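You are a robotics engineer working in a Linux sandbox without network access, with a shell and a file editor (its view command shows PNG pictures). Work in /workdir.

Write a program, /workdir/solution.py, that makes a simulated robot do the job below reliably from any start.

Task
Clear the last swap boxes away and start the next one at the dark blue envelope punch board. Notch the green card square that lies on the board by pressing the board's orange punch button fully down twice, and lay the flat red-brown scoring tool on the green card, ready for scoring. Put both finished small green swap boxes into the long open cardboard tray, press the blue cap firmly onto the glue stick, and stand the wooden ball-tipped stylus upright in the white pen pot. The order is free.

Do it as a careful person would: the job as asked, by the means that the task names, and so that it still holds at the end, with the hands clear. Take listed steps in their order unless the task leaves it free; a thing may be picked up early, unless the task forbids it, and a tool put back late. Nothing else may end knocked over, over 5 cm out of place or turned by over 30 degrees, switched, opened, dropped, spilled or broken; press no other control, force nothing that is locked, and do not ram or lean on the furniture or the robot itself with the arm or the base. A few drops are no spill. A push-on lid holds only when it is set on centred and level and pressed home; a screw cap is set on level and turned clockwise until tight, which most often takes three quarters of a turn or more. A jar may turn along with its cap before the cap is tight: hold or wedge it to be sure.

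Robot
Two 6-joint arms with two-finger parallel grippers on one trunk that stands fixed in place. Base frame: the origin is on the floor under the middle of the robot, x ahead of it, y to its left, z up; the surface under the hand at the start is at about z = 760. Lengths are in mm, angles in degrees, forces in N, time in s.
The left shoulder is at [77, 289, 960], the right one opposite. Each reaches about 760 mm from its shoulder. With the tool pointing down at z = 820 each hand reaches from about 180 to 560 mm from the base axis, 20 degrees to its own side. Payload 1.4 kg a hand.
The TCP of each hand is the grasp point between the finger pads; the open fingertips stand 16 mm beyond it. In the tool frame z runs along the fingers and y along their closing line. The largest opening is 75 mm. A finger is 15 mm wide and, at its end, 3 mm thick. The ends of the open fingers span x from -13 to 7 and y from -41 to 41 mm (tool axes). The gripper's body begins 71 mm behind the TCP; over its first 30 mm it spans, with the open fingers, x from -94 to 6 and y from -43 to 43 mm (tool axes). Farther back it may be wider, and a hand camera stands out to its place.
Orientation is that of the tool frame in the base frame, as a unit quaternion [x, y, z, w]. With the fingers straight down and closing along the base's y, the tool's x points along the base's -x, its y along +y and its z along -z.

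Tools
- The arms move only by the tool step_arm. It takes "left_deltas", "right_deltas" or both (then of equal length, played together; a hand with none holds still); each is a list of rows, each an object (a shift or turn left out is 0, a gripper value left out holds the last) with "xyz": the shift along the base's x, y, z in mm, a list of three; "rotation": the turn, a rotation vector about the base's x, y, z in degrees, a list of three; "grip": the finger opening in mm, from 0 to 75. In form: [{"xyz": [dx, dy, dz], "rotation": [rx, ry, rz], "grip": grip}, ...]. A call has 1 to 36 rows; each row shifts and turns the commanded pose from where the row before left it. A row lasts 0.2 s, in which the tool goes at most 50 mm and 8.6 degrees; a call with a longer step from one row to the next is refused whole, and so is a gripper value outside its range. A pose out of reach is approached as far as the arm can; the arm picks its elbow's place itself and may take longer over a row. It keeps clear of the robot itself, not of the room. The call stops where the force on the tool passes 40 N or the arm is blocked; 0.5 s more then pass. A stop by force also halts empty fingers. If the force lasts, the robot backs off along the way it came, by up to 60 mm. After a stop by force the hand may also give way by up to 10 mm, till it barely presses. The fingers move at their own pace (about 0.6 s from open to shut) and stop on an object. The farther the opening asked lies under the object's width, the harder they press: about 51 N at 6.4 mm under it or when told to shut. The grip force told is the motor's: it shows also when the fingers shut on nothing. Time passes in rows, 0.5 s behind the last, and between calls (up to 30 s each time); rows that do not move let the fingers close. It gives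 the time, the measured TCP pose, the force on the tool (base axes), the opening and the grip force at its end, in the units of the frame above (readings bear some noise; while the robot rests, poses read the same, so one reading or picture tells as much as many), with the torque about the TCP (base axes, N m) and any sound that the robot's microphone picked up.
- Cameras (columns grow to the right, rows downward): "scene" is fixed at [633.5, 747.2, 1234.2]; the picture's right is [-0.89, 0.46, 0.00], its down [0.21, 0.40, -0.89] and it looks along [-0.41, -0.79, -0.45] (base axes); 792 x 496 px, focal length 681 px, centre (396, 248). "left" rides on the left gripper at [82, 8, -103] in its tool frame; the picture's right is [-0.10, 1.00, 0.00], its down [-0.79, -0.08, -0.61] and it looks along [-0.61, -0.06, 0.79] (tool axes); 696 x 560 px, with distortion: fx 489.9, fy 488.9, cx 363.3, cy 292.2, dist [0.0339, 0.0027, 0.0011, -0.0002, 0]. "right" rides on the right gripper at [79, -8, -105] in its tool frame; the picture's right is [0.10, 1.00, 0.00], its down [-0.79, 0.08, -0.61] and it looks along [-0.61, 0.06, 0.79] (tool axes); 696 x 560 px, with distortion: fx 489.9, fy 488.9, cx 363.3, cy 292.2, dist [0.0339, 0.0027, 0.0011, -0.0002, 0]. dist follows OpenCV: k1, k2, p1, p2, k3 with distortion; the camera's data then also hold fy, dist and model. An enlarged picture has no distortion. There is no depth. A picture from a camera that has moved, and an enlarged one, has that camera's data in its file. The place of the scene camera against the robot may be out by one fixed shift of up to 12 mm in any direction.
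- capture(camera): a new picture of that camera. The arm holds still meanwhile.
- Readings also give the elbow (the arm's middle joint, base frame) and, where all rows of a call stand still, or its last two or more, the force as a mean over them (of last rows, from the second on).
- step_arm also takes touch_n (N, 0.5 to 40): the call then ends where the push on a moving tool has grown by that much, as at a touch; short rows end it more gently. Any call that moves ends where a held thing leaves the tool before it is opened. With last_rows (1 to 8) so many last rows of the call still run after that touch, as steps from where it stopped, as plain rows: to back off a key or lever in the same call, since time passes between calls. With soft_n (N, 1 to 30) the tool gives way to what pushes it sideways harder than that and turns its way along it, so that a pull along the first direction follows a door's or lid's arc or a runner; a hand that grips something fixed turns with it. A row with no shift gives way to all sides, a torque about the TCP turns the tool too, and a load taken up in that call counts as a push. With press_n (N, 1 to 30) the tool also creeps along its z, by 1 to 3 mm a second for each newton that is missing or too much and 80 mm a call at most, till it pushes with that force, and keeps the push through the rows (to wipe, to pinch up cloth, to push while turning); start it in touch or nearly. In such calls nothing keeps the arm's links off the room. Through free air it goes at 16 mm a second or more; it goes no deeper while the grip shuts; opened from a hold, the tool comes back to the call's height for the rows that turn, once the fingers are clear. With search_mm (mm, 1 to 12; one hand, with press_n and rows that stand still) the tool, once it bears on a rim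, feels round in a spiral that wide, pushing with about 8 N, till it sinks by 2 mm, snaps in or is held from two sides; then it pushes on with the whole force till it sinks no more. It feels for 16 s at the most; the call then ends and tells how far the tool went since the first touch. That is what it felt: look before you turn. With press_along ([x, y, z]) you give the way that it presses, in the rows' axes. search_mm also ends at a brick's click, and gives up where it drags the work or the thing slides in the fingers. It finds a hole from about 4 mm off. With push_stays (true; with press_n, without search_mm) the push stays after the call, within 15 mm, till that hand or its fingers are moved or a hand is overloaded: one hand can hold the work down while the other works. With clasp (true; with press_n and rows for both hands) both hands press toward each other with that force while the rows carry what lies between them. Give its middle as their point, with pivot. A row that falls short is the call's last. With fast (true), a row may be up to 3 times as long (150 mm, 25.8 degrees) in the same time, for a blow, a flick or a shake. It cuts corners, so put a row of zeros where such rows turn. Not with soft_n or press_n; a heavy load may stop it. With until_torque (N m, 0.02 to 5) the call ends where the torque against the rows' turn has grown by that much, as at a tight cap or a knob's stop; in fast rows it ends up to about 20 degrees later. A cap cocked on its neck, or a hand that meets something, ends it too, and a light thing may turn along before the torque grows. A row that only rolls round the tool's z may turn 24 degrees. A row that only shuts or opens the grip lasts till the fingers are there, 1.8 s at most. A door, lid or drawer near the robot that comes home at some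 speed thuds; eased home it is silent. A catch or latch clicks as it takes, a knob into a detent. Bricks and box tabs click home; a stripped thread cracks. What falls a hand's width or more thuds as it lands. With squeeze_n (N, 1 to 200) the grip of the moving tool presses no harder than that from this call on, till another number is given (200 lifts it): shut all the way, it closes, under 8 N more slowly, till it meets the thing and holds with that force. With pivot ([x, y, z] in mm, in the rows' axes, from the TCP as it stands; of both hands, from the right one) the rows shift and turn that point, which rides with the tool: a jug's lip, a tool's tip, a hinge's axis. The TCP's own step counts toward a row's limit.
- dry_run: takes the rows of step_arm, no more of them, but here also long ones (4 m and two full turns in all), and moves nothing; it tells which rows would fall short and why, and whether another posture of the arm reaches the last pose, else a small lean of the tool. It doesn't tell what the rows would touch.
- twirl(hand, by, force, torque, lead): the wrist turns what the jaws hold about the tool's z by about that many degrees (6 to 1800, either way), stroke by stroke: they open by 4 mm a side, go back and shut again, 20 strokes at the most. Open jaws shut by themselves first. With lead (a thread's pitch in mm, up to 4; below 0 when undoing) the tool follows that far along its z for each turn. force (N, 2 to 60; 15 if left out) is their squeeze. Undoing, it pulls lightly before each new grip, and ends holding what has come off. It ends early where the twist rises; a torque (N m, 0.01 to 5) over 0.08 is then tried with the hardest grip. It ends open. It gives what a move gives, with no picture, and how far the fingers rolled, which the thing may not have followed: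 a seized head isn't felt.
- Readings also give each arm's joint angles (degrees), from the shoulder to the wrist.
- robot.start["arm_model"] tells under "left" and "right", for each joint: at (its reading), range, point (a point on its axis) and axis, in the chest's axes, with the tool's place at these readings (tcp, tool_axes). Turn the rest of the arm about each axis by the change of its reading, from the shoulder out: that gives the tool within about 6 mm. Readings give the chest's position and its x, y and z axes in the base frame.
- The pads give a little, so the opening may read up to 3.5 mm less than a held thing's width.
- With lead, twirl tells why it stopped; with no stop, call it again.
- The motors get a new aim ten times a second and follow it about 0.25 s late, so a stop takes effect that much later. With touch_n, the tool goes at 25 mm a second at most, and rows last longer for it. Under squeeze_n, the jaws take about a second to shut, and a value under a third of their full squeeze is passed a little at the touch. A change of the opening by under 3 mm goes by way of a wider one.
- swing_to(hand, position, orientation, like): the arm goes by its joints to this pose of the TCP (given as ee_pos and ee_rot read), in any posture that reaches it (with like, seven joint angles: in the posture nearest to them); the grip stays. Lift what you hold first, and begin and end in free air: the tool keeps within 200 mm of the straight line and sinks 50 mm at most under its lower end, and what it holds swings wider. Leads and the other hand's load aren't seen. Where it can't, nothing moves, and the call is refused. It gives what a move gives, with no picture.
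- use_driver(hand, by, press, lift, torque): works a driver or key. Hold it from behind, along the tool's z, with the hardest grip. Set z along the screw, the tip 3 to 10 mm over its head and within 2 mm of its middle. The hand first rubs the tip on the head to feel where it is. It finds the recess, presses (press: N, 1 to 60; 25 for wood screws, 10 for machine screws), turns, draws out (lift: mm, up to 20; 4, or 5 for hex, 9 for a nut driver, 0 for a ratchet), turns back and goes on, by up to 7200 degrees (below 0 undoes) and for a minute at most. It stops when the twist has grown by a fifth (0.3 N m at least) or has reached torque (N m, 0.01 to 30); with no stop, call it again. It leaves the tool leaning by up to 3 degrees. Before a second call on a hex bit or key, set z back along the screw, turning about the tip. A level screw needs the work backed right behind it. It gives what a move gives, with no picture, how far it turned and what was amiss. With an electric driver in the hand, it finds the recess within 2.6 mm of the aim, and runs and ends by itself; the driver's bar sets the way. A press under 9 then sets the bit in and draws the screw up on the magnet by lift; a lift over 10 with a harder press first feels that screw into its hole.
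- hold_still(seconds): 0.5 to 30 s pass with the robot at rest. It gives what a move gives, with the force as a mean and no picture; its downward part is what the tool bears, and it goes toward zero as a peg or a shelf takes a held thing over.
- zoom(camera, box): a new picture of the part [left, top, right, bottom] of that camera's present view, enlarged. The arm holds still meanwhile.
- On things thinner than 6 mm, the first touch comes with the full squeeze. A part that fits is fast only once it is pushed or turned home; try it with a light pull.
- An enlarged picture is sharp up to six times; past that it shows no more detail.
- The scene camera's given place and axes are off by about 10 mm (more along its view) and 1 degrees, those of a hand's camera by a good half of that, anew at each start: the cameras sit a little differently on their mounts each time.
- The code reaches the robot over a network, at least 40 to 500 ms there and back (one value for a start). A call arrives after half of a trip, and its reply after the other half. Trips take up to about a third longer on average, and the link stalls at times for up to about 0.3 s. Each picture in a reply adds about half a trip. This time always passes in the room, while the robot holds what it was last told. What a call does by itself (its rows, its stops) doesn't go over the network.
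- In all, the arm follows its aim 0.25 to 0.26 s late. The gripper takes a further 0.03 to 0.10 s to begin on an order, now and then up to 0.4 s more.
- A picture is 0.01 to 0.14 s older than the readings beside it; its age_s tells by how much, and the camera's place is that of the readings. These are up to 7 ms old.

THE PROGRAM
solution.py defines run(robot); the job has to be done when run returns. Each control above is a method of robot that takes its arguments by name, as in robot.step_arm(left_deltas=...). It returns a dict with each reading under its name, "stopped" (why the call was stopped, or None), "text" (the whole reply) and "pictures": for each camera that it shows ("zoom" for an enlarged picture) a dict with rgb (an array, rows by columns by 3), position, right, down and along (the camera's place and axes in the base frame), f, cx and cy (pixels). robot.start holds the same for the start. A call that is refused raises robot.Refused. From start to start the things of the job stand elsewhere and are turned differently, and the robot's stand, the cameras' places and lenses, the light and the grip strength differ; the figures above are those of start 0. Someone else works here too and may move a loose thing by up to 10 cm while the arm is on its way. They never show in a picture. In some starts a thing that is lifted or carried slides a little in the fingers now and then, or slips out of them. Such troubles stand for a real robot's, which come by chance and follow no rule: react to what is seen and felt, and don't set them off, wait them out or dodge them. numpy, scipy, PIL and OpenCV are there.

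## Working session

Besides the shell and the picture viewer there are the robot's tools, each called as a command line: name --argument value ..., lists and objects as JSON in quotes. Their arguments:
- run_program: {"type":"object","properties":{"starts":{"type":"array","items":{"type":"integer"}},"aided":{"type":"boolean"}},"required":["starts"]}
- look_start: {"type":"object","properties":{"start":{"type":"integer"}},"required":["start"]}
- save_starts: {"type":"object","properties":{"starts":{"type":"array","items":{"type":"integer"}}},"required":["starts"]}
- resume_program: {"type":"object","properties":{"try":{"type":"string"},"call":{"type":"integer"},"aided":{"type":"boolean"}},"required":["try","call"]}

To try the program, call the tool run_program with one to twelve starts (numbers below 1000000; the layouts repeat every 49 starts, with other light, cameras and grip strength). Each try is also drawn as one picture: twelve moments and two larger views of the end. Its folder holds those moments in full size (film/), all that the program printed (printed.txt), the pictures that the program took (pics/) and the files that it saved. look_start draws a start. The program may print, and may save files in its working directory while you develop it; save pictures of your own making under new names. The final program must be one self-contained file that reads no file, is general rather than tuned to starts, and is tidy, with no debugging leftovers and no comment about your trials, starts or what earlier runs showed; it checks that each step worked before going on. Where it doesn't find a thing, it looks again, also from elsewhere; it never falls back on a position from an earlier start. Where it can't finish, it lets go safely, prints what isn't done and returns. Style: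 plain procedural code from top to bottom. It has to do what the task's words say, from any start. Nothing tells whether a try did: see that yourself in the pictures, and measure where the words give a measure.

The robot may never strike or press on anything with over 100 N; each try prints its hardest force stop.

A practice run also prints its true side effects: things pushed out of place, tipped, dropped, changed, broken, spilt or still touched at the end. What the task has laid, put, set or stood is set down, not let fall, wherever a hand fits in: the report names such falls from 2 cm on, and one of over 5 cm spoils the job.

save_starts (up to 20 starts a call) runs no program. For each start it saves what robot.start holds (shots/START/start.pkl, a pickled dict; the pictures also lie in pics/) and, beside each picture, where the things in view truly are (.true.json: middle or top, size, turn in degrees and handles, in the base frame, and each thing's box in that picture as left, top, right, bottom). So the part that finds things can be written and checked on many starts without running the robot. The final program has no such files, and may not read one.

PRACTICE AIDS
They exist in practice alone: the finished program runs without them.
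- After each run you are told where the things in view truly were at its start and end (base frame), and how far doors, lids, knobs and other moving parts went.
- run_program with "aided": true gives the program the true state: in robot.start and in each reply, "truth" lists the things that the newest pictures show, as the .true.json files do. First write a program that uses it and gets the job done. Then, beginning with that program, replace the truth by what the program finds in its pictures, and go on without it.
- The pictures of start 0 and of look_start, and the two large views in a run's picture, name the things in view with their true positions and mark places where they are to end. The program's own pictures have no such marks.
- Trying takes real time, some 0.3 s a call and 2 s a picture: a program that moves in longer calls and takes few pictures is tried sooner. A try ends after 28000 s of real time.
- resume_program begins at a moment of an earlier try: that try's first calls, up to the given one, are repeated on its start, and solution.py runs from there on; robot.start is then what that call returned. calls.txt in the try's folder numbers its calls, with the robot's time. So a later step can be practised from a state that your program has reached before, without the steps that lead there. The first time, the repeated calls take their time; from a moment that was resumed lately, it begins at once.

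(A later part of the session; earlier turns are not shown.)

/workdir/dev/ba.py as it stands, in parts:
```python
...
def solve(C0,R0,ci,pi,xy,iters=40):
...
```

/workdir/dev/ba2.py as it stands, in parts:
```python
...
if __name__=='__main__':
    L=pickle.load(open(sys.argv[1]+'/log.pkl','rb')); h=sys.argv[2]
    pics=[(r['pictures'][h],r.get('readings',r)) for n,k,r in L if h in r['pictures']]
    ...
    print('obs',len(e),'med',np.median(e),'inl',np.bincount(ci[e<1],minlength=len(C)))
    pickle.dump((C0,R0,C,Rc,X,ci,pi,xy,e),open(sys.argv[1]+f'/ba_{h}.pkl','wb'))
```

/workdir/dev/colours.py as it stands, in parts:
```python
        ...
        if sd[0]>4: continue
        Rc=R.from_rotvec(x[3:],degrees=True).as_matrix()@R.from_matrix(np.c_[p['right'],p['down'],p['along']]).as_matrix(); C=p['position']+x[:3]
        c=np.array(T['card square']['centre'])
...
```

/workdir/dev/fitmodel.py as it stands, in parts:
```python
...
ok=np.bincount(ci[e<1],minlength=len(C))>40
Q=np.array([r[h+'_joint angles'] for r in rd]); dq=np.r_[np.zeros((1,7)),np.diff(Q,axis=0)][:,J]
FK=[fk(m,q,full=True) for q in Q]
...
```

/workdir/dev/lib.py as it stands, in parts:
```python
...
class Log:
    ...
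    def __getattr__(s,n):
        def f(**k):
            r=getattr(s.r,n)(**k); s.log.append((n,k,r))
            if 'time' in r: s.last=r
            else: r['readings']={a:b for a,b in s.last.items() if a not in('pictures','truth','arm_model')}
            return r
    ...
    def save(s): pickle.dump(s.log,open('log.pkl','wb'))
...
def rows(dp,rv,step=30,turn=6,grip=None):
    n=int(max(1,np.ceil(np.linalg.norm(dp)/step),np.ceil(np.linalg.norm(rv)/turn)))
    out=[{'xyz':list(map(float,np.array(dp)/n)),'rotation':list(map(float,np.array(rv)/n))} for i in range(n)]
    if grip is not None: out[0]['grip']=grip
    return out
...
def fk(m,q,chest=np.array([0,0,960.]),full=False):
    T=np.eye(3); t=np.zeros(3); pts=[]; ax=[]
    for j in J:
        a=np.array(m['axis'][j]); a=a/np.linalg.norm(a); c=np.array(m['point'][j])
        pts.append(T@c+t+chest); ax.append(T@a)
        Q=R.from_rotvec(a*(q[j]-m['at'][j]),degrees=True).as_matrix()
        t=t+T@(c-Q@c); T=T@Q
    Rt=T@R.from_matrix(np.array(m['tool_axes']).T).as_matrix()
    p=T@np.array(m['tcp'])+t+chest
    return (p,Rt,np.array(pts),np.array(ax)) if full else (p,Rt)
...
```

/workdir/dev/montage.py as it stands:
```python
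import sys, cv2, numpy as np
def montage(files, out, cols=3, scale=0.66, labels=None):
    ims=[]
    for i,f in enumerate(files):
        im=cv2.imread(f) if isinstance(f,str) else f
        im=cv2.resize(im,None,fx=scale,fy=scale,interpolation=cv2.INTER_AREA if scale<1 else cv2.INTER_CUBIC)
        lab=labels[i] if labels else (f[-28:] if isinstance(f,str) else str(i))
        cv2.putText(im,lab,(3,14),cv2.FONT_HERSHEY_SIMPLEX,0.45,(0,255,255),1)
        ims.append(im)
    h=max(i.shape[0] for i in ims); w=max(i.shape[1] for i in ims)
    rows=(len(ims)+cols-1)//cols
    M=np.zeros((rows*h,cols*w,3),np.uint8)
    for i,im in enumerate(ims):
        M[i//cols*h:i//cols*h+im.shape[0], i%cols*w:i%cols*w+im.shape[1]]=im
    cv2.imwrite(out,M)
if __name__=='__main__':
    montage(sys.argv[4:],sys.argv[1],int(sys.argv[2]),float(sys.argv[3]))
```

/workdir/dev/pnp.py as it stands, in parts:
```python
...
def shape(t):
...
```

```bash
cd /workdir
cat > dev/core.py <<'E'
from types import SimpleNamespace

import cv2
import numpy as np
from scipy.optimize import least_squares
from scipy.spatial.transform import Rotation

TABLE = 760.0
CARD_TOP, CARD_SIDE = TABLE + 8.7, 105.0
HANDS = ("left", "right")
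JOINTS = [0, 1, 3, 4, 5, 6]
UP = np.array([0.0, 0.0, 1.0])


class Trouble(Exception):
    """A step did not work."""


# ---------------------------------------------------------------- geometry

def turn(rotvec):
    return Rotation.from_rotvec(rotvec, degrees=True).as_matrix()


def rotvec(matrix):
    return Rotation.from_matrix(matrix).as_rotvec(degrees=True)


def heading(yaw):
    a = np.radians(yaw)
    return np.stack([np.cos(a), np.sin(a), 0 * a], -1)


def bearing(vector):
    return np.degrees(np.arctan2(vector[..., 1], vector[..., 0]))


def wrap(angle, period=360.0):
    return (angle + period / 2) % period - period / 2


def attitude(yaw, tilt):
    """Tool axes with a level closing line, the fingers leaning by tilt from straight down toward yaw."""
    yaw, tilt = np.broadcast_arrays(yaw, tilt)
    return Rotation.from_euler("ZY", np.stack([yaw, 180.0 - tilt], -1), degrees=True).as_matrix()


def apply(matrix, vector):
    return np.einsum("...ij,...j->...i", matrix, vector)


# ---------------------------------------------------------------- arm model

def make_arm(start, hand):
    model, chest = start["arm_model"][hand], np.array(start["chest position"])
    axes = np.array(model["axis"])[JOINTS]
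    arm = SimpleNamespace(
        hand=hand, zero=np.array(model["at"])[JOINTS], limits=np.array(model["range"])[JOINTS],
        points=np.array(model["point"])[JOINTS] + chest, axes=axes / np.linalg.norm(axes, axis=1)[:, None],
        tcp=np.array(model["tcp"]) + chest, tool=Rotation.from_matrix(np.array(model["tool_axes"]).T).as_matrix(),
        offsets=np.zeros(6), sag=SAG, mount=np.zeros(6), lag=np.zeros(6))
    place, axes = read_pose(start, hand)
    picture = start["pictures"][hand]
    arm.eye = axes.T @ (picture["position"] - place)
    arm.eye_axes = axes.T @ picture_axes(picture)
    return arm


SAG = 0.005
FRICTION = np.array([0.2, 0.65, 0.55, 0.45, 0.2, 0.2])


def forward(arm, q):
    """TCP, tool axes, joint points and joint axes for joint angles q (one set or many)."""
    rot, shift, points, axes = np.broadcast_to(np.eye(3), q.shape[:-1] + (3, 3)), 0.0, [], []
    for j in range(6):
        points.append(rot @ arm.points[j] + shift)
        axes.append(rot @ arm.axes[j])
        rot = rot @ turn((q[..., j:j + 1] - arm.zero[j]) * arm.axes[j])
        shift = points[j] - rot @ arm.points[j]
    return rot @ arm.tcp + shift, rot @ arm.tool, np.stack(points, -2), np.stack(axes, -2)


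def inverse(arm, place, axes, seed=None):
    """Joint angles for tool poses, and how far they fall short."""
    if seed is None:
        out = bearing(place - apply(axes, np.array([44.0, 0, 167])) - arm.points[0])
        roll = wrap(bearing(axes[..., 1]) - 90 - out)
        sign = arm.axes[0][2]
        seed = np.stack(np.broadcast_arrays(sign * out, 30.0, 80.0, 50.0, 90.0, -sign * roll), -1)
    q = np.clip(seed, *arm.limits.T)
    for _ in range(16):
        tcp, tool, points, pivots = forward(arm, q)
        miss = np.concatenate([place - tcp, 3 * rotvec(axes @ np.swapaxes(tool, -1, -2))], -1)
        rate = np.concatenate([np.radians(np.cross(pivots, tcp[..., None, :] - points)), 3 * pivots], -1)
        step = np.linalg.solve(rate @ np.swapaxes(rate, -1, -2) + 0.01 * np.eye(6), apply(rate, miss)[..., None])[..., 0]
        q = np.clip(q + step / np.maximum(1, np.abs(step).max(-1, keepdims=True) / 20), *arm.limits.T)
    return q, np.linalg.norm(miss, axis=-1)


def joint_errors(arm, q):
    """True minus read joint angles: the calibrated offsets and the wrist's sag under the hand."""
    tcp, tool, points, axes = forward(arm, q)
    lever = np.cross((tcp + apply(tool, np.array([-40.0, 0, -110])))[..., None, :] - points, -UP)
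    return arm.offsets + arm.sag * (lever * axes).sum(-1) * [0, 0, 0, 1, 1, 0]


def read_pose(readings, hand):
    return np.array(readings[hand + "_ee_pos"]), Rotation.from_quat(readings[hand + "_ee_rot"]).as_matrix()


def read_joints(readings, hand):
    return np.array(readings[hand + "_joint angles"])[JOINTS]


def corrected(arm, q, place, axes):
    """Where a frame that rides on the hand, read at this place with these axes, truly is."""
    read_tcp, read_tool = forward(arm, q)[:2]
    tcp, tool = forward(arm, q + joint_errors(arm, q))[:2]
    change = tool @ np.swapaxes(read_tool, -1, -2)
    return tcp + apply(change, place - read_tcp), change @ axes


def hand_pose(job, arm):
    return corrected(arm, read_joints(job.now, arm.hand), *read_pose(job.now, arm.hand))


def joints_now(job, arm):
    return inverse(arm, *read_pose(job.now, arm.hand), read_joints(job.now, arm.hand))[0]


def joints_for(arm, place, axes, seed=None):
    """Readings at which the hand is truly at this pose, and how far that falls short."""
    q = inverse(arm, place, axes, seed)[0]
    errors = joint_errors(arm, q)
    shifted = SimpleNamespace(**{**vars(arm), "limits": arm.limits + arm.offsets[:, None]})
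    q, short = inverse(shifted, place, axes, q)
    return q - errors, short


# ---------------------------------------------------------------- moving

def send(job, arm, rows, **options):
    job.now = job.robot.step_arm(**{arm.hand + "_deltas": rows}, **options)
    return job.now["stopped"]


def follow(job, arm, path, grip=None, rest=0, **options):
    """Drive through a list of joint readings, leading the command by what friction holds back."""
    start = joints_now(job, arm)
    path = np.vstack([start, path])
    lags = [arm.lag]
    for step in np.diff(path, axis=0):
        lags.append(np.clip(lags[-1] + 2 * step, -FRICTION, FRICTION))
    places, axes = forward(arm, path + lags)[:2]
    rows = [{"xyz": shift.tolist(), "rotation": spin.tolist()}
            for shift, spin in zip(np.diff(places, axis=0), rotvec(axes[1:] @ np.swapaxes(axes[:-1], 1, 2)))]
    if grip is not None:
        rows[0]["grip"] = float(grip)
    rows += [{}] * rest
    for first in range(0, len(rows), 36):
        stopped = send(job, arm, rows[first:first + 36], **options)
        if stopped:
            arm.lag = np.zeros(6)
            return stopped
    arm.lag = np.clip(path[-1] + lags[-1] - joints_now(job, arm), -1.5 * FRICTION, 1.5 * FRICTION)
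    return None


def eased(count):
    """Shares of a way for count rows, with a gentle start and end."""
    speed = np.minimum(1, np.minimum(np.arange(1, count + 1), np.arange(count, 0, -1)) / 2.5)
    return np.cumsum(speed)[:, None] / speed.sum()


def row_count(length, pace):
    return int(np.ceil(length / pace + 1.6)) if length > 0.4 * pace else 1


def swing_path(arm, start, end, pace=32.0):
    places, axes = forward(arm, start + np.linspace(0, 1, 21)[:, None] * (end - start))[:2]
    length = 20 * max(np.linalg.norm(np.diff(places, axis=0), axis=1).max(),
                      5 * np.linalg.norm(rotvec(axes[1:] @ np.swapaxes(axes[:-1], 1, 2)), axis=1).max())
    return start + eased(row_count(length, pace)) * (end - start)


def swing(job, arm, place, axes, **options):
    """Go to a true pose by the joints."""
    end, short = joints_for(arm, place, axes)
    if short > 2:
        raise Trouble("out of reach")
    return follow(job, arm, swing_path(arm, joints_now(job, arm), end), **options)


def line(job, arm, place, axes=None, pace=20.0, **options):
    """Go to a true pose in a straight line."""
    here, now = hand_pose(job, arm)
    spin = np.zeros(3) if axes is None else rotvec(axes @ now.T)
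    share = eased(row_count(max(np.linalg.norm(place - here), 5 * np.linalg.norm(spin)), pace))
    seed = np.tile(read_joints(job.now, arm.hand), (len(share), 1))
    path = joints_for(arm, here + share * (place - here), turn(share * spin) @ now, seed)[0]
    return follow(job, arm, path, **options)


# ---------------------------------------------------------------- pictures

def picture_axes(picture):
    return Rotation.from_matrix(np.column_stack([picture["right"], picture["down"], picture["along"]])).as_matrix()


def make_view(picture, arm, readings):
    """A picture without lens distortion, with its colours as logarithmic ratios."""
    lens = np.array([[picture["f"], 0, picture["cx"]], [0, picture.get("fy", picture["f"]), picture["cy"]], [0, 0, 1]])
    rgb = np.ascontiguousarray(picture["rgb"])
    if picture.get("dist") is not None:
        rgb = cv2.undistort(rgb, lens, np.array(picture["dist"], float))
    logs = np.log(cv2.GaussianBlur(rgb.astype(np.float32), (0, 0), 0.8) + 4)
    view = SimpleNamespace(rgb=rgb, lens=lens, light=logs[..., 1], red=logs[..., 0] - logs[..., 1],
                           blue=logs[..., 2] - logs[..., 1], arm=arm,
                           read=(np.array(picture["position"], float), picture_axes(picture)))
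    view.place, view.axes = view.read
    view.free = np.ones(rgb.shape[:2], np.uint8)
    if arm:
        view.q, view.opening = read_joints(readings, arm.hand), readings[arm.hand + "_opening"]
        locate_view(view)
    return view


def locate_view(view):
    place, axes = corrected(view.arm, view.q, *view.read)
    view.place, view.axes = place + axes @ view.arm.mount[:3], axes @ turn(view.arm.mount[3:])


def snap(job, arm):
    return make_view(job.robot.capture(camera=arm.hand)["pictures"][arm.hand], arm, job.now)


def project(view, points):
    seen = (points - view.place) @ view.axes @ view.lens.T
    return seen[..., :2] / np.maximum(seen[..., 2:], 1e-3)


def on_level(view, pixels, z):
    """Where the rays through these pixels meet the level z."""
    rays = np.concatenate([pixels, np.ones_like(pixels[..., :1])], -1) @ np.linalg.inv(view.lens).T @ view.axes.T
    return view.place + rays * (z - view.place[2]) / np.minimum(rays[..., 2:], -1e-3)


def looking_at(arm, target, axes, distance, lift=18.0):
    """The TCP from which the hand camera sees target, lift degrees above its picture's middle."""
    ray = arm.eye_axes @ [0, -np.sin(np.radians(lift)), np.cos(np.radians(lift))]
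    return target - apply(axes, arm.eye + distance * ray)
E
cat > solution.py <<'E'
import sys; sys.path.insert(0,'/workdir/dev')
from core import *
from lib import Log
def run(robot):
    rb=Log(robot); job=SimpleNamespace(robot=rb,now=rb.start)
    A={h:make_arm(rb.start,h) for h in HANDS}
    T={t['name']:t for t in rb.start['truth'] if 'centre' in t and (t['name']!='card square' or t['centre'][2]>766)}
    P={n:np.array(t['centre']) for n,t in T.items()}
    out=open('out.txt','w')
    def go(arm,p,ax,**k):
        q,short=joints_for(arm,p,ax)
        if short>1: print('skip',p,file=out); return
        s=swing(job,arm,p,ax,rest=1,**k); e=hand_pose(job,arm)[0]-p
        print(arm.hand,p.round(),e.round(1),s,file=out); rb.capture(camera=arm.hand)
    def view(arm,tg,dyaw,tilt,z,lift=18,**k):
        ax=attitude(bearing(tg-arm.points[0])+dyaw,tilt)
        a,b=looking_at(arm,tg,ax,0,lift),looking_at(arm,tg,ax,1,lift)
        go(arm,a+(b-a)*(z-a[2])/(b-a)[2],ax,**k)
    park={'left':np.array([260,400,980.]),'right':np.array([260,-400,980.])}
    swing(job,A['left'],park['left'],attitude(20,0))
    for h in ('right','left'):
        arm=A[h]; c=P['card square']
        for dy,t,z,l in [(0,0,905,18),(70,0,905,18),(100,20,920,18),(0,25,920,18),(-70,0,905,18),(-90,20,920,18),(0,10,990,0)]: view(arm,c,dy,t,z,l)
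        if h=='right':
            view(arm,P['pen pot'],0,10,960,0)
            view(arm,P['scoring tool'],0,0,960); view(arm,P['ball stylus'],0,0,960); view(arm,P['ball stylus'],60,0,885,grip=40)
            view(arm,P['glue stick cap'],0,25,920,5,grip=75); view(arm,P['glue stick'],0,35,930,22,grip=25); view(arm,P['orange punch button'],0,10,900,5,grip=0)
        else:
            view(arm,P['cardboard tray'],0,0,1000,12); view(arm,P['cardboard tray'],60,0,960,12,grip=36); view(arm,P['swap box'],0,20,880,12,grip=75); view(arm,P['glue stick'],0,35,930,22);view(arm,P['glue stick'],0,35,900,0)
        swing(job,arm,park[h],attitude(20 if h=='left' else -20,0),grip=75)
    rb.save()
E
python3 - <<'E'
import sys; sys.path.insert(0,'/workdir/dev')
from core import *
import pickle,time
st=pickle.load(open('/workdir/shots/0/start.pkl','rb'))
for h in HANDS:
    a=make_arm(st,h); p,ax=read_pose(st,h); t=time.time()
    print(a.axes[[0,5]],inverse(a,p,ax),read_joints(st,h),time.time()-t)
    print(inverse(a,np.array([350,0,900.]),attitude(np.array([-60,0,60.]),10)))
print(attitude(0,0).round(2),attitude(0,30).round(2))
E
```

```text
[[ 0.          0.         -1.        ]
 [-0.00599988 -0.00159997  0.99998072]] (array([32.96256014, 18.84916392, 87.7960007 , 73.1271157 , 90.28912522,
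       32.7337934 ]), np.float64(2.6724886363254723e-14)) [33.  18.8 87.7 73.2 90.3 32.8] 0.01581740379333496
(array([[ 46.43965086,  34.31064384,  77.18073916,  58.78074671,
         87.67242155, -13.36065688],
       [ 44.5829966 ,  34.14913686,  77.3286718 ,  61.36261213,
         97.00705956,  44.14532895],
       [ 44.05485668,  33.76818696,  77.81758667,  70.86449615,
         99.70370235, 104.26354322]]), array([2.47829544e-13, 7.49504973e-14, 1.57168585e-13]))
[[ 0.          0.          1.        ]
 [ 0.00579988 -0.00289994 -0.99997898]] (array([18.07509278, 16.06125829, 91.52644034, 72.16097343, 90.32354784,
       17.9577287 ]), np.float64(2.6096462018475373e-13)) [18.  16.  91.5 72.2 90.3 18. ] 0.014497995376586914
(array([[ 44.05361847,  33.78799507,  77.78366974,  70.88510762,
         99.69660544, 104.25979852],
       [ 44.57974422,  34.16256186,  77.30200602,  61.38192584,
         97.00022771,  44.13938193],
       [ 46.43302553,  34.32402464,  77.15399204,  58.8001221 ,
         87.66505695, -13.37043416]]), array([2.24648001e-13, 2.60805185e-13, 1.72114915e-13]))
[[-1.  0.  0.]
 [ 0.  1.  0.]
 [-0.  0. -1.]] [[-0.87  0.    0.5 ]
 [ 0.    1.    0.  ]
 [-0.5   0.   -0.87]]
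```

run_program --starts '[4,5,8,11]' --aided true

```text
start 4: the program ran to its end; ended at 89 s after 45 calls; force stops 0; side effects: none; picture: runs/007_start4/film.png
truly, at the start (base frame, mm): orange punch button middle [449.0, 100.0, 787.0], slid to -0.0 (shut 0.0, open 8.0); swap box middle [599.0, 265.0, 773.0], turned -90.0 degrees; cardboard tray top [348.0, 472.0, 764.0], turned 6.0 degrees; swap box middle [599.0, 175.0, 773.0], turned -90.0 degrees; glue stick middle [599.0, 65.0, 804.0], turned -90.0 degrees; scoring tool middle [371.0, -116.0, 763.0], turned -80.0 degrees; card square middle [385.0, 100.0, 768.0]; ball stylus middle [455.0, -231.0, 764.0], turned -143.0 degrees; pen pot top [490.0, -116.0, 764.0], turned -97.0 degrees; envelope punch board middle [391.0, 99.0, 771.0], turned -90.0 degrees; pen pot middle [490.0, -116.0, 809.0], turned -97.0 degrees; glue stick cap middle [600.0, -20.0, 778.0], turned -90.0 degrees; cardboard tray middle [348.0, 472.0, 774.0], turned 6.0 degrees; circle punch lever middle [597.0, -226.0, 802.0], turned to -0.0 degrees (shut 0.0, open 7.0); circle punch middle [603.0, -225.0, 775.0], turned -86.0 degrees; heart punch lever middle [604.0, -335.0, 803.0], turned to -0.0 degrees (shut 0.0, open 7.0)
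truly, at the end (base frame, mm): orange punch button middle [449.0, 100.0, 787.0], slid to -0.0 (shut 0.0, open 8.0); swap box middle [599.0, 265.0, 773.0], turned -90.0 degrees; cardboard tray top [348.0, 472.0, 764.0], turned 6.0 degrees; swap box middle [599.0, 175.0, 773.0], turned -90.0 degrees; glue stick middle [599.0, 65.0, 804.0], turned -90.0 degrees; scoring tool middle [371.0, -116.0, 763.0], turned -80.0 degrees; card square middle [385.0, 100.0, 768.0]; ball stylus middle [455.0, -231.0, 764.0], turned -143.0 degrees; pen pot top [490.0, -116.0, 764.0], turned -97.0 degrees; cardboard tray middle [348.0, 472.0, 774.0], turned 6.0 degrees; heart punch lever middle [604.0, -335.0, 803.0], turned to -0.0 degrees (shut 0.0, open 7.0); envelope punch board middle [391.0, 99.0, 771.0], turned -90.0 degrees; flower embosser lever middle [613.0, -451.0, 808.0], turned to -0.0 degrees (shut 0.0, open 7.0); pen pot middle [490.0, -116.0, 809.0], turned -97.0 degrees; card square middle [604.0, 436.0, 763.0]; circle punch lever middle [597.0, -226.0, 802.0], turned to -0.0 degrees (shut 0.0, open 7.0)
truly, parts that move: orange punch button slides from 0 (shut) to 8 (open) mm: -0 at the start, -0 to -0 on the way, -0 at the end; circle punch lever turns from 0 (shut) to 7 (open) degrees: -0 at the start, -0 to -0 on the way, -0 at the end; heart punch lever turns from 0 (shut) to 7 (open) degrees: -0 at the start, -0 to -0 on the way, -0 at the end; flower embosser lever turns from 0 (shut) to 7 (open) degrees: -0 at the start, -0 to -0 on the way, -0 at the end; kitchen scale tare button slides from 0 (shut) to 2 (open) mm: -0 at the start, -0 to -0 on the way, -0 at the end

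start 5: the program ran to its end; ended at 78 s after 45 calls; force stops 0; side effects: none; picture: runs/007_start5/film.png
truly, at the start (base frame, mm): orange punch button middle [449.0, 100.0, 787.0], slid to -0.0 (shut 0.0, open 8.0); swap box middle [599.0, 265.0, 773.0], turned -90.0 degrees; cardboard tray top [398.0, 390.0, 764.0], turned -128.0 degrees; swap box middle [599.0, 175.0, 773.0], turned -90.0 degrees; glue stick middle [599.0, 65.0, 804.0], turned -90.0 degrees; scoring tool middle [283.0, -154.0, 763.0], turned -135.0 degrees; card square middle [385.0, 100.0, 768.0]; ball stylus middle [391.0, -316.0, 764.0], turned 144.0 degrees; pen pot top [490.0, -95.0, 764.0], turned -90.0 degrees; envelope punch board middle [391.0, 99.0, 771.0], turned -90.0 degrees; pen pot middle [490.0, -95.0, 809.0], turned -90.0 degrees; cardboard tray middle [398.0, 390.0, 774.0], turned -128.0 degrees; glue stick cap middle [600.0, -20.0, 778.0], turned -90.0 degrees; circle punch lever middle [597.0, -226.0, 802.0], turned to -0.0 degrees (shut 0.0, open 7.0); card square middle [604.0, 436.0, 763.0]; circle punch middle [603.0, -225.0, 775.0], turned -86.0 degrees
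truly, at the end (base frame, mm): orange punch button middle [449.0, 100.0, 787.0], slid to -0.0 (shut 0.0, open 8.0); swap box middle [599.0, 265.0, 773.0], turned -90.0 degrees; cardboard tray top [398.0, 390.0, 764.0], turned -128.0 degrees; swap box middle [599.0, 175.0, 773.0], turned -90.0 degrees; glue stick middle [599.0, 65.0, 804.0], turned -90.0 degrees; scoring tool middle [283.0, -154.0, 763.0], turned -135.0 degrees; card square middle [385.0, 100.0, 768.0]; ball stylus middle [391.0, -316.0, 764.0], turned 144.0 degrees; pen pot top [490.0, -95.0, 764.0], turned -90.0 degrees; cardboard tray middle [398.0, 390.0, 774.0], turned -128.0 degrees; envelope punch board middle [391.0, 99.0, 771.0], turned -90.0 degrees; heart punch lever middle [604.0, -335.0, 803.0], turned to -0.0 degrees (shut 0.0, open 7.0); flower embosser lever middle [613.0, -451.0, 808.0], turned to -0.0 degrees (shut 0.0, open 7.0); card square middle [604.0, 436.0, 763.0]; pen pot middle [490.0, -95.0, 809.0], turned -90.0 degrees; circle punch lever middle [597.0, -226.0, 802.0], turned to -0.0 degrees (shut 0.0, open 7.0)
truly, parts that move: orange punch button slides from 0 (shut) to 8 (open) mm: -0 at the start, -0 to -0 on the way, -0 at the end; circle punch lever turns from 0 (shut) to 7 (open) degrees: -0 at the start, -0 to -0 on the way, -0 at the end; heart punch lever turns from 0 (shut) to 7 (open) degrees: -0 at the start, -0 to -0 on the way, -0 at the end; flower embosser lever turns from 0 (shut) to 7 (open) degrees: -0 at the start, -0 to -0 on the way, -0 at the end

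start 8: the program ran to its end; ended at 97 s after 53 calls; force stops 0; side effects: none; picture: runs/007_start8/film.png
truly, at the start (base frame, mm): orange punch button middle [399.0, 50.0, 787.0], slid to -0.0 (shut 0.0, open 8.0); swap box middle [549.0, 215.0, 773.0], turned -90.0 degrees; cardboard tray top [329.0, 349.0, 764.0], turned 133.0 degrees; swap box middle [549.0, 125.0, 773.0], turned -90.0 degrees; glue stick middle [549.0, 15.0, 804.0], turned -90.0 degrees; scoring tool middle [250.0, -213.0, 763.0], turned -100.0 degrees; card square middle [335.0, 50.0, 768.0]; ball stylus middle [427.0, -299.0, 764.0], turned 144.0 degrees; pen pot top [351.0, -176.0, 764.0], turned -1.0 degrees; envelope punch board middle [341.0, 49.0, 771.0], turned -90.0 degrees; pen pot middle [351.0, -176.0, 809.0], turned -1.0 degrees; cardboard tray middle [329.0, 349.0, 774.0], turned 133.0 degrees; circle punch lever middle [547.0, -276.0, 802.0], turned to -0.0 degrees (shut 0.0, open 7.0); glue stick cap middle [550.0, -70.0, 778.0], turned -90.0 degrees; circle punch middle [553.0, -275.0, 775.0], turned -86.0 degrees; heart punch lever middle [554.0, -385.0, 803.0], turned to -0.0 degrees (shut 0.0, open 7.0)
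truly, at the end (base frame, mm): orange punch button middle [399.0, 50.0, 787.0], slid to -0.0 (shut 0.0, open 8.0); swap box middle [549.0, 215.0, 773.0], turned -90.0 degrees; cardboard tray top [329.0, 349.0, 764.0], turned 133.0 degrees; swap box middle [549.0, 125.0, 773.0], turned -90.0 degrees; glue stick middle [549.0, 15.0, 804.0], turned -90.0 degrees; scoring tool middle [250.0, -213.0, 763.0], turned -100.0 degrees; card square middle [335.0, 50.0, 768.0]; ball stylus middle [427.0, -299.0, 764.0], turned 144.0 degrees; pen pot top [351.0, -176.0, 764.0], turned -1.0 degrees; cardboard tray middle [329.0, 349.0, 774.0], turned 133.0 degrees; pen pot middle [351.0, -176.0, 809.0], turned -1.0 degrees; heart punch lever middle [554.0, -385.0, 803.0], turned to -0.0 degrees (shut 0.0, open 7.0); circle punch lever middle [547.0, -276.0, 802.0], turned to -0.0 degrees (shut 0.0, open 7.0); flower embosser lever middle [563.0, -501.0, 808.0], turned to -0.0 degrees (shut 0.0, open 7.0); card square middle [554.0, 386.0, 763.0]; heart punch middle [558.0, -385.0, 775.0], turned -95.0 degrees
truly, parts that move: orange punch button slides from 0 (shut) to 8 (open) mm: -0 at the start, -0 to -0 on the way, -0 at the end; circle punch lever turns from 0 (shut) to 7 (open) degrees: -0 at the start, -0 to -0 on the way, -0 at the end; heart punch lever turns from 0 (shut) to 7 (open) degrees: -0 at the start, -0 to -0 on the way, -0 at the end; kitchen scale tare button slides from 0 (shut) to 2 (open) mm: -0 at the start, -0 to -0 on the way, -0 at the end; flower embosser lever turns from 0 (shut) to 7 (open) degrees: -0 at the start, -0 to -0 on the way, -0 at the end

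start 11: the program ran to its end; ended at 110 s after 55 calls; force stops 0; side effects: none; picture: runs/007_start11/film.png
truly, at the start (base frame, mm): orange punch button middle [349.0, 50.0, 787.0], slid to -0.0 (shut 0.0, open 8.0); swap box middle [499.0, 215.0, 773.0], turned -90.0 degrees; cardboard tray top [293.0, 332.0, 764.0], turned -121.0 degrees; swap box middle [499.0, 125.0, 773.0], turned -90.0 degrees; glue stick middle [499.0, 15.0, 804.0], turned -90.0 degrees; scoring tool middle [271.0, -174.0, 763.0], turned -112.0 degrees; card square middle [285.0, 50.0, 768.0]; ball stylus middle [224.0, -261.0, 764.0], turned 165.0 degrees; pen pot top [390.0, -145.0, 764.0], turned -90.0 degrees; pen pot middle [390.0, -145.0, 809.0], turned -90.0 degrees; cardboard tray middle [293.0, 332.0, 774.0], turned -121.0 degrees; envelope punch board middle [291.0, 49.0, 771.0], turned -90.0 degrees; glue stick cap middle [500.0, -70.0, 778.0], turned -90.0 degrees; circle punch lever middle [497.0, -276.0, 802.0], turned to -0.0 degrees (shut 0.0, open 7.0); card square middle [504.0, 386.0, 763.0]; circle punch middle [503.0, -275.0, 775.0], turned -86.0 degrees
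truly, at the end (base frame, mm): orange punch button middle [349.0, 50.0, 787.0], slid to -0.0 (shut 0.0, open 8.0); swap box middle [499.0, 215.0, 773.0], turned -90.0 degrees; cardboard tray top [293.0, 332.0, 764.0], turned -121.0 degrees; swap box middle [499.0, 125.0, 773.0], turned -90.0 degrees; glue stick middle [499.0, 15.0, 804.0], turned -90.0 degrees; scoring tool middle [271.0, -174.0, 763.0], turned -112.0 degrees; card square middle [285.0, 50.0, 768.0]; ball stylus middle [224.0, -261.0, 764.0], turned 165.0 degrees; pen pot top [390.0, -145.0, 764.0], turned -90.0 degrees; cardboard tray middle [293.0, 332.0, 774.0], turned -121.0 degrees; heart punch lever middle [504.0, -385.0, 803.0], turned to -0.0 degrees (shut 0.0, open 7.0); circle punch lever middle [497.0, -276.0, 802.0], turned to -0.0 degrees (shut 0.0, open 7.0); card square middle [504.0, 386.0, 763.0]; flower embosser lever middle [513.0, -501.0, 808.0], turned to -0.0 degrees (shut 0.0, open 7.0); heart punch middle [508.0, -385.0, 775.0], turned -95.0 degrees; pen pot middle [390.0, -145.0, 809.0], turned -90.0 degrees
truly, parts that move: orange punch button slides from 0 (shut) to 8 (open) mm: -0 at the start, -0 to -0 on the way, -0 at the end; circle punch lever turns from 0 (shut) to 7 (open) degrees: -0 at the start, -0 to -0 on the way, -0 at the end; kitchen scale tare button slides from 0 (shut) to 2 (open) mm: -0 at the start, -0 to -0 on the way, -0 at the end; heart punch lever turns from 0 (shut) to 7 (open) degrees: -0 at the start, -0 to -0 on the way, -0 at the end; flower embosser lever turns from 0 (shut) to 7 (open) degrees: -0 at the start, -0 to -0 on the way, -0 at the end
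```

```bash
cd /workdir; ls runs; cat runs/*_start4/out.txt; du -sh runs; df -h /workdir | tail -1
```

```text
002_start1
004_start0
005_start2
006_start2
007_start11
007_start4
007_start5
007_start8
skip [380.89  93.37 905.  ]
skip [389.82  93.87 905.  ]
skip [452.15  65.03 920.  ]
right [326.  24. 920.] [-0.4 -1.7 -2.2] None
skip [377.37 101.6  905.  ]
skip [324.95 146.1  920.  ]
right [ 245. -104.  990.] [-2.  -1.1 -0.7] None
right [ 341. -195.  960.] [ 1.6  1.  -1.3] None
right [ 347. -134.  960.] [-0.4 -0.9  0.3] None
right [ 427. -239.  960.] [ 0.3 -0.3  0.9] None
right [ 455. -233.  885.] [-0.7  0.3 -1.4] None
right [ 423. -126.  920.] [-0.  -0.8 -0.8] None
right [533.  21. 930.] [-0.1 -1.5  1.9] None
right [391.  30. 900.] [ -2.2  -1.6 -10.1] None
left [378. 103. 905.] [ 2.  -0.8  2. ] None
left [380.  95. 905.] [-0.9 -1.2 -2.4] None
left [357.  30. 920.] [1.7 0.5 0.8] None
left [304. 150. 920.] [-0.1 -0.5  0.9] None
left [385. 107. 905.] [ 0.7  0.4 -0.3] None
left [424. 164. 920.] [ 1.9 -1.  -0.1] None
left [185. 244. 990.] [-2.1 -0.1 -0.2] None
left [ 276.  436. 1000.] [ 0.8 -0.8  0.7] None
left [345. 411. 960.] [-0.3 -0.5 -1. ] None
left [529. 193. 880.] [1.4 1.  0.9] None
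left [526.  94. 930.] [-1.4  1.1 -3.1] None
left [320. 206. 900.] [ 0.2 -1.3  1.2] None
266M	runs
/dev/vda        252G  1.8G   80G   3% /
```

```bash
cd /workdir; python3 dev/montage.py view/m1.png 4 0.68 $(ls runs/007_start8/pics/*_right.png | tail -7) $(ls runs/007_start8/pics/*_left.png | tail -5); (for s in 8 11 4 5; do for h in left right; do python3 dev/ba2.py runs/007_start$s $h; done; done > view/ba.txt 2>&1 &)
```

```text
(no output)
```

View /workdir/view/m1.png

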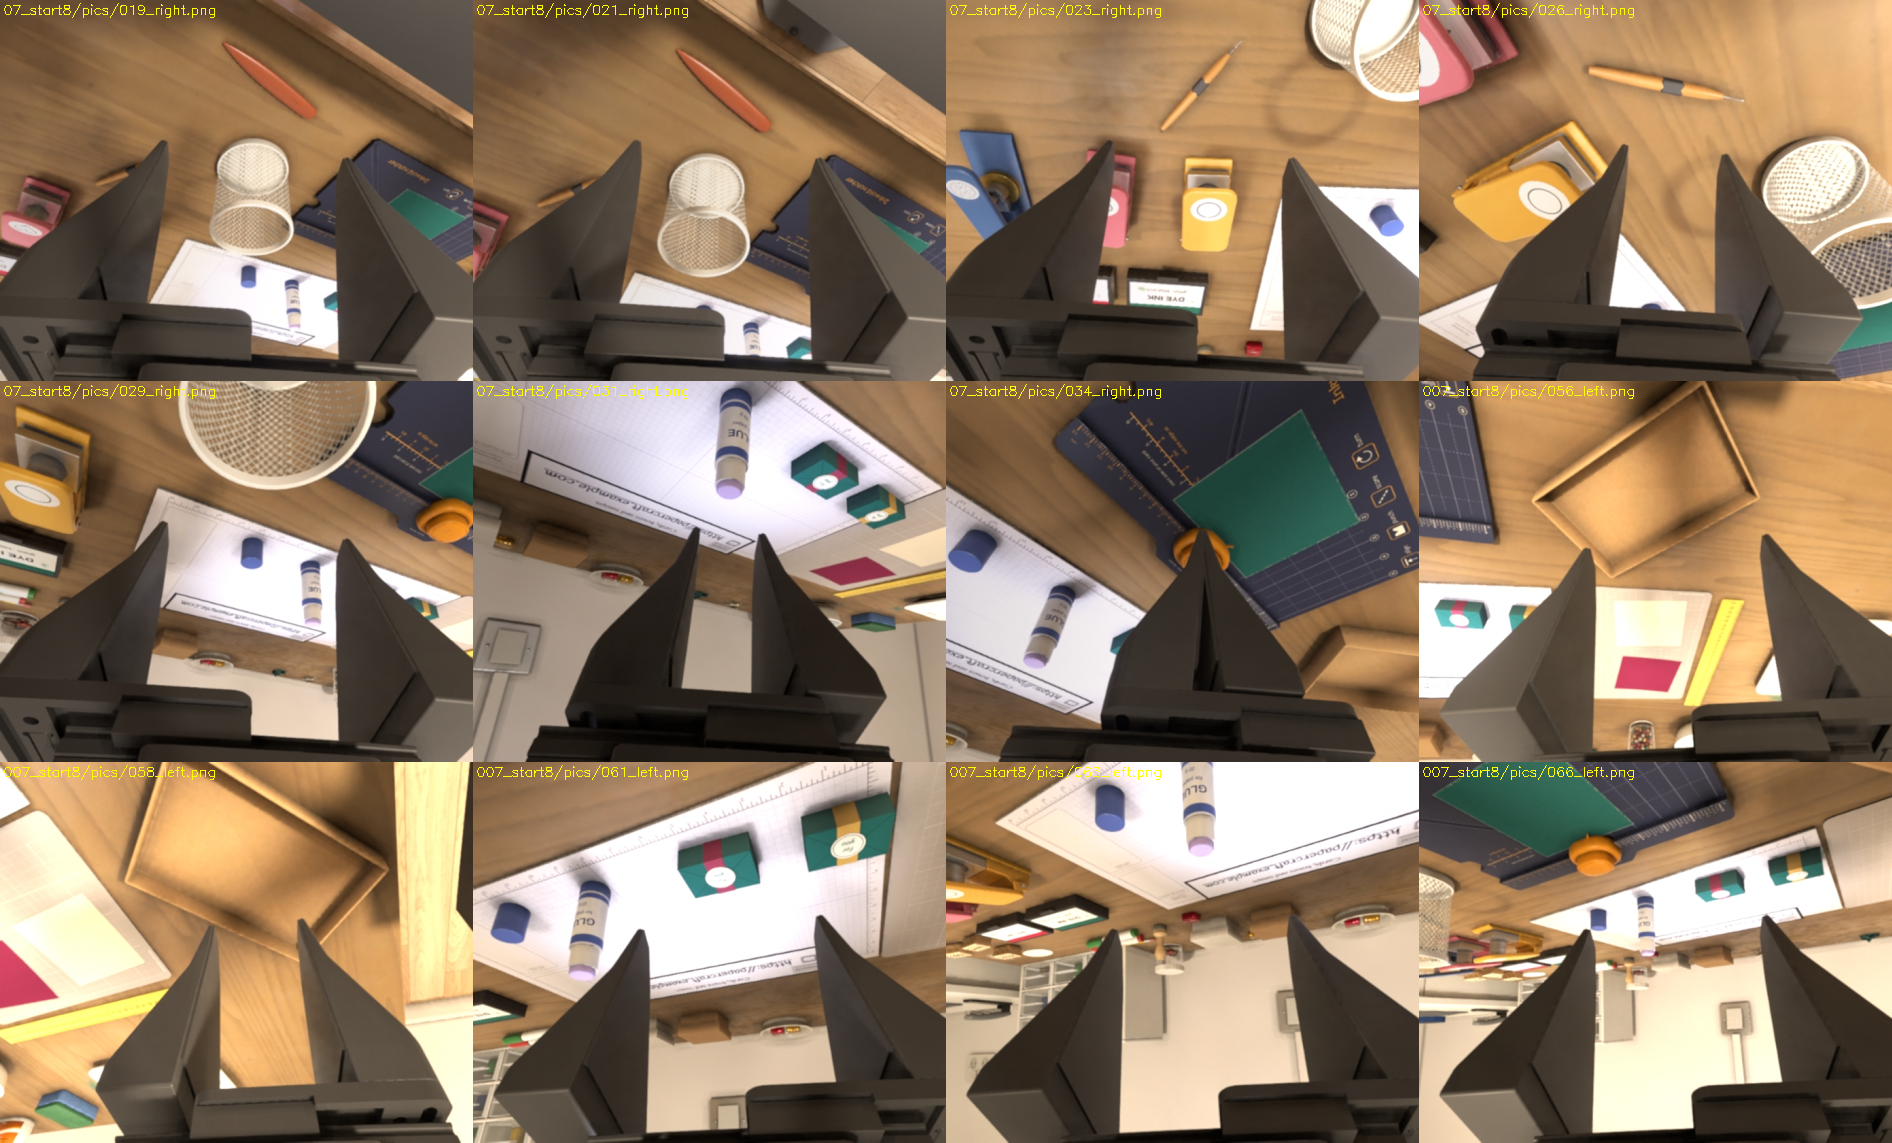

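```bash
cd /workdir; python3 - <<'E'
s=open('dev/core.py').read()
s=s.replace("""    view.free = np.ones(rgb.shape[:2], np.uint8)
""","""    view.free = np.pad(np.ones(np.subtract(rgb.shape[:2], 8), np.uint8), 4)
""").replace("""        locate_view(view)
    return view
""","""        locate_view(view)
        mask_hand(view, readings)
    return view


FINGER = [np.array(part, float) for part in (
    [(1, -1, 18), (1, 4, 18), (-9, -1, 18), (-9, 4, 18), (8, -1, -8), (8, 7, -8), (-16, -1, -8), (-16, 7, -8)],
    [(8, -1, -8), (8, 7, -8), (-16, -1, -8), (-16, 7, -8), (9, -1, -72), (9, 36, -58), (9, 38, -72), (-50, -1, -72)])]
RAIL = np.array([(x, y, z) for x in (-94, 9) for y in (-75, 75) for z in (-68, -100)], float)


def mask_hand(view, readings):
    \"\"\"Mark what the fingers and the gripper's body hide.\"\"\"
    tcp, tool = corrected(view.arm, view.q, *read_pose(readings, view.arm.hand))
    parts = [(part + [0, view.opening / 2, 0]) * [1, side, 1] for part in FINGER for side in (-1, 1)]
    for part in parts + [RAIL]:
        pixels = np.clip(project(view, tcp + part @ tool.T), -2e4, 2e4).astype(np.int32)
        cv2.fillConvexPoly(view.free, cv2.convexHull(pixels), 0)
""")
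s+='''

def blobs(mask, least=30):
    """The outlines of a mask's patches."""
    found = cv2.findContours(mask.astype(np.uint8), cv2.RETR_EXTERNAL, cv2.CHAIN_APPROX_NONE)[0]
    return [outline[:, 0] for outline in found if cv2.contourArea(outline) >= least]


def in_the_clear(view, pixels, margin=3):
    clear = cv2.erode(view.free, np.ones((2 * margin + 1,) * 2, np.uint8))
    return clear[pixels[:, 1], pixels[:, 0]] > 0


# ---------------------------------------------------------------- calibration

def card_edge(view):
    """Pixels on the edge of the green card, or None."""
    best, most = None, 4500.0
    for outline in blobs((view.red < -0.4) & (view.blue < 0.12) & (view.free > 0), 400):
        area = cv2.contourArea(on_level(view, outline * 1.0, CARD_TOP)[:, :2].astype(np.float32))
        if most < area < 16000:
            best, most = outline, area
    if best is None:
        return None
    outward = np.roll(best, -4, 0) - np.roll(best, 4, 0)
    outward = outward[:, ::-1] * [-1, 1] / np.maximum(1, np.linalg.norm(outward, axis=1))[:, None]
    across = (best[:, None] + outward[:, None] * np.linspace(-5, 5, 41)[:, None]).astype(np.float32)
    rgb = cv2.remap(view.rgb.astype(np.float32), across, None, cv2.INTER_LINEAR, borderMode=cv2.BORDER_REPLICATE)
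    green = rgb[..., 1] - rgb[..., 0]
    inside, outside = green[:, :6].mean(1), green[:, -6:].mean(1)
    share = ((green - outside[:, None]) / np.maximum(inside - outside, 1)[:, None]).clip(0, 1).mean(1)
    on_board = rgb[:, -6:, 2].mean(1) > rgb[:, -6:, 1].mean(1)
    keep = on_board & in_the_clear(view, best, 5)
    edge = (best + outward * (10.25 * share[:, None] - 5.125))[keep]
    return edge[::len(edge) // 120 + 1] if len(edge) > 100 else None


def square_misses(points, card):
    local = (points - [card[0], card[1], 0]) @ turn(card[2] * UP)
    return np.abs(local[:, :2]).max(1) - card[3] / 2


def card_guess(view, edge):
    (x, y), _, yaw = cv2.minAreaRect(on_level(view, edge, CARD_TOP)[:, :2].astype(np.float32))
    return np.array([x, y, yaw, CARD_SIDE])


OFFSET_SPREAD = np.array([0.5, 0.5, 0.7, 2.0, 2.0, 3.5])
MOUNT_SPREAD = np.array([2.5, 2.5, 2.5, 0.5, 0.5, 0.5])


def calibrate(arms, sightings):
    """Fit the arms' joint offsets and camera mounts so that every picture shows the same square."""
    spread = np.concatenate([np.tile(np.r_[OFFSET_SPREAD, MOUNT_SPREAD], len(arms)), [30, 30, 20, SIDE_SPREAD]])
    guesses = np.array([card_guess(view, edge) for view, edge in sightings])
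    guess = np.r_[np.median(guesses[:, :2], 0), bearing(heading(4 * guesses[:, 2]).sum(0)) / 4, CARD_SIDE]

    def misses(x):
        for arm, own in zip(arms, (x * spread)[:-4].reshape(-1, 12)):
            arm.offsets, arm.mount = own[:6], own[6:]
        for view, _ in sightings:
            locate_view(view)
        return [square_misses(on_level(view, edge, CARD_TOP), guess + (x * spread)[-4:]) for view, edge in sightings]

    x = np.zeros(len(spread))
    for scale in (8.0, 1.5, 0.4):
        x = least_squares(lambda x: np.r_[np.arcsinh(np.concatenate(misses(x)) / scale) * min(1, scale), x],
                          x, max_nfev=12).x
    return guess + (x * spread)[-4:], [np.median(np.abs(miss)) for miss in misses(x)]
SIDE_SPREAD=2.
'''
open('dev/core.py','w').write(s)
E
cat > dev/load.py <<'E'
import sys; sys.path.insert(0,'/workdir/dev')
import core, pickle, glob
from core import *
np.set_printoptions(precision=2,suppress=True,linewidth=200)
def load(run):
    L=pickle.load(open(run+'/log.pkl','rb')); st=L[0][2]
    A={h:make_arm(st,h) for h in HANDS}
    V=[make_view(r['pictures'][h],A[h],r.get('readings',r)) for n,k,r in L for h in HANDS if h in r['pictures']]
    RD=[r.get('readings',r) for n,k,r in L for h in HANDS if h in r['pictures']]
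    for v,r in zip(V,RD): v.rd=r
    return L,A,V
def remask(v):
    locate_view(v); v.free=np.pad(np.ones(np.subtract(v.rgb.shape[:2],8),np.uint8),4); mask_hand(v,v.rd)
def calibrated(run):
    L,A,V=load(run)
    S=[(v,e) for v in V for e in [card_edge(v)] if e is not None]
    card,res=calibrate(list(A.values()),S)
    for v in V: remask(v)
    return L,A,V,card,res,S
E
cat > dev/t_cal.py <<'E'
from load import *
import time,os
from montage import montage
for run in sys.argv[1:]:
    t=time.time(); L,A,V,card,res,S=calibrated(run)
    tr=[t['centre'] for t in L[0][2].get('truth',[]) if t['name']=='card square']
    print(run,'card',card,tr[:1],'res',np.array(res),[v.arm.hand[0] for v,e in S].count('l'),'t %.1f'%(time.time()-t))
    for h in HANDS:
        print('  ',h,A[h].offsets,A[h].mount)
        if os.path.exists(run+f'/ba_{h}.pkl'):
            C0,R0,C,Rc,X,ci,pi,xy,e=pickle.load(open(run+f'/ba_{h}.pkl','rb')); ok=np.bincount(ci[e<1],minlength=len(C))>30
            W=[v for v in V if v.arm.hand==h]; P=np.array([v.place for v in W]); Q=np.array([v.axes for v in W])
            def err(x):
                g=turn(x[3:6]); return np.c_[(C-C.mean(0))@g.T*(1+x[6]/100)+C.mean(0)+x[:3]-P,rotvec(g@Rc@Q.transpose(0,2,1))]
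            s=least_squares(lambda x:(err(x)[ok]/[.5,.5,.5,.1,.1,.1]).ravel(),np.zeros(7),loss='soft_l1'); E=err(s.x)[ok]
            print('      pos err',np.linalg.norm(E[:,:3],axis=1).round(1),'rot',np.linalg.norm(E[:,3:],axis=1).round(1))
ims=[]
for v in V[-14:-6]:
    im=v.rgb[...,::-1].copy(); cv2.drawContours(im,cv2.findContours(v.free,cv2.RETR_LIST,1)[0],-1,(0,255,0),1); ims.append(im)
for v,e in S:
    if any(v is w for w in V[-14:-6]):
        im=ims[[v is w for w in V[-14:-6]].index(True)]
        for p in e: cv2.circle(im,tuple(p.round().astype(int)),1,(0,0,255),-1)
montage(ims,'/workdir/view/m1.png',4,0.68)
E
cat view/ba.txt; cd dev; python3 t_cal.py ../runs/005_start2 ../runs/007_start{4,5,11,8}
```

```text
obs 1911 med 0.21418066464428703 inl [219 233 205 194 201 184 137  95  23   1  23  25 132]
../runs/005_start2 card [327.37  -8.16  -0.58 106.05] [[335.0, 0.0, 768.0]] res [0.29 0.25 0.36 0.69 0.49 0.38 0.34 0.61 0.67 1.01 0.57 1.32 0.82 0.5  0.65 0.81 0.17 0.58 0.21 0.69 0.36 0.28 0.53 0.4  0.92 0.91 0.45 0.3  0.55 0.4  0.55] 1 t 42.7
   left [ 0.72 -0.83 -0.84 -0.56 -3.32 -1.52] [-1.75 -0.66 -3.2  -0.28 -0.23  0.05]
   right [-0.41 -0.58  1.31  1.05  0.85 -7.58] [ 0.05 -3.34 -2.8  -0.68  0.25 -0.17]
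      pos err [3.4 1.9 0.8 1.  0.7 0.3 0.9 0.5 1.2 0.5 0.9 0.7 0.7 0.8 0.8 1.  0.7 1.9 1.  0.1 0.8 1.4 0.7 2.1 3.9 1.4 1.8 1.7 2.6 2.1 2.7 0.6 0.3] rot [0.3 0.2 0.1 0.1 0.2 0.2 0.1 0.1 0.1 0.1 0.2 0.3 0.2 0.3 0.2 0.2 0.1 0.3 0.1 0.3 0.1 0.4 0.2 0.8 0.9 0.4 0.6 0.3 0.2 0.2 0.4 0.3 0.2]
../runs/007_start4 card [381.82  92.74  -1.31 105.03] [[385.0, 100.0, 768.0]] res [0.38 0.13 0.27 0.7  0.57 0.76 0.28 1.08 0.43 0.14 0.3  0.76 0.31 0.25 1.27] 9 t 22.1
   left [ 0.61 -0.33 -0.04  0.01 -1.23  0.48] [ 3.78 -7.28  1.24 -0.4   0.31 -0.35]
   right [-1.81  1.48 -0.28  2.85 -0.93  0.79] [-7.62 -2.22 -4.16 -0.99  0.48  1.25]
../runs/007_start5 card [379.81  87.95  -1.25 104.59] [[385.0, 100.0, 768.0]] res [0.31 0.14 0.28 0.54 0.29 0.31 1.09 0.27 0.28 0.42 0.56 0.38 0.28 0.85] 9 t 19.9
   left [ 0.79 -0.17 -0.07  0.24 -1.53  1.41] [-0.63 -2.82  0.86 -0.   -0.25 -0.13]
   right [-1.06  0.82 -0.83  3.84  2.17 -2.11] [-3.37  0.34 -2.9  -1.38 -0.31  0.1 ]
../runs/007_start11 card [276.49  44.63  -1.65 104.79] [[285.0, 50.0, 768.0]] res [0.67 0.23 0.39 0.61 0.21 0.38 0.43 0.58 0.9  0.27 0.27 0.66 0.29 0.82 0.5  0.18 0.36 0.29 0.56] 8 t 33.5
   left [ 2.33  0.36 -0.69  0.37  1.86 -1.54] [ 2.26  0.71 -0.9  -0.55  0.14 -0.11]
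      pos err [2.4 1.1 0.7 1.5 1.4 1.9 2.2 1.8 2.7 1.9 0.7 1. ] rot [0.5 0.4 0.5 0.3 0.3 0.4 0.4 0.2 0.6 0.6 0.3 0.1]
   right [-1.29  0.65  0.16  3.05  0.96  1.45] [-2.03 -8.15  1.66 -0.07  0.03  0.24]
      pos err [1.  1.7 2.2 4.2 1.2 0.5 1.  0.7 0.6 0.7 2.3 0.6 1.7] rot [0.1 0.4 0.5 0.7 0.2 0.1 0.2 0.2 0.2 0.2 0.3 0.2 0.4]
../runs/007_start8 card [346.21  39.29  -2.41 104.43] [[335.0, 50.0, 768.0]] res [0.51 0.25 0.47 0.2  0.72 0.31 0.3  0.41 0.6  0.41 0.4  0.95 0.52 0.45 0.54 0.74 0.53] 9 t 27.6
   left [ 2.52  0.52 -1.51 -3.67  3.28  6.03] [-0.41 -3.78 -7.41 -0.94 -0.47 -0.51]
      pos err [5.2 4.1 5.1 6.1 1.6 3.2 2.1 2.4 2.5] rot [0.9 0.9 1.2 1.3 0.4 1.3 1.5 0.2 0.3]
   right [-2.77  0.34 -0.12  0.93 -0.16 -1.02] [-2.99  4.75 -1.95  0.02 -0.1   0.22]
      pos err [1.  1.2 3.1 2.1 0.8 1.1 2.1 2.  0.9 0.6 0.8] rot [0.2 0.3 0.5 0.4 0.5 0.5 0.4 0.3 0.1 0.2 0.3]
```

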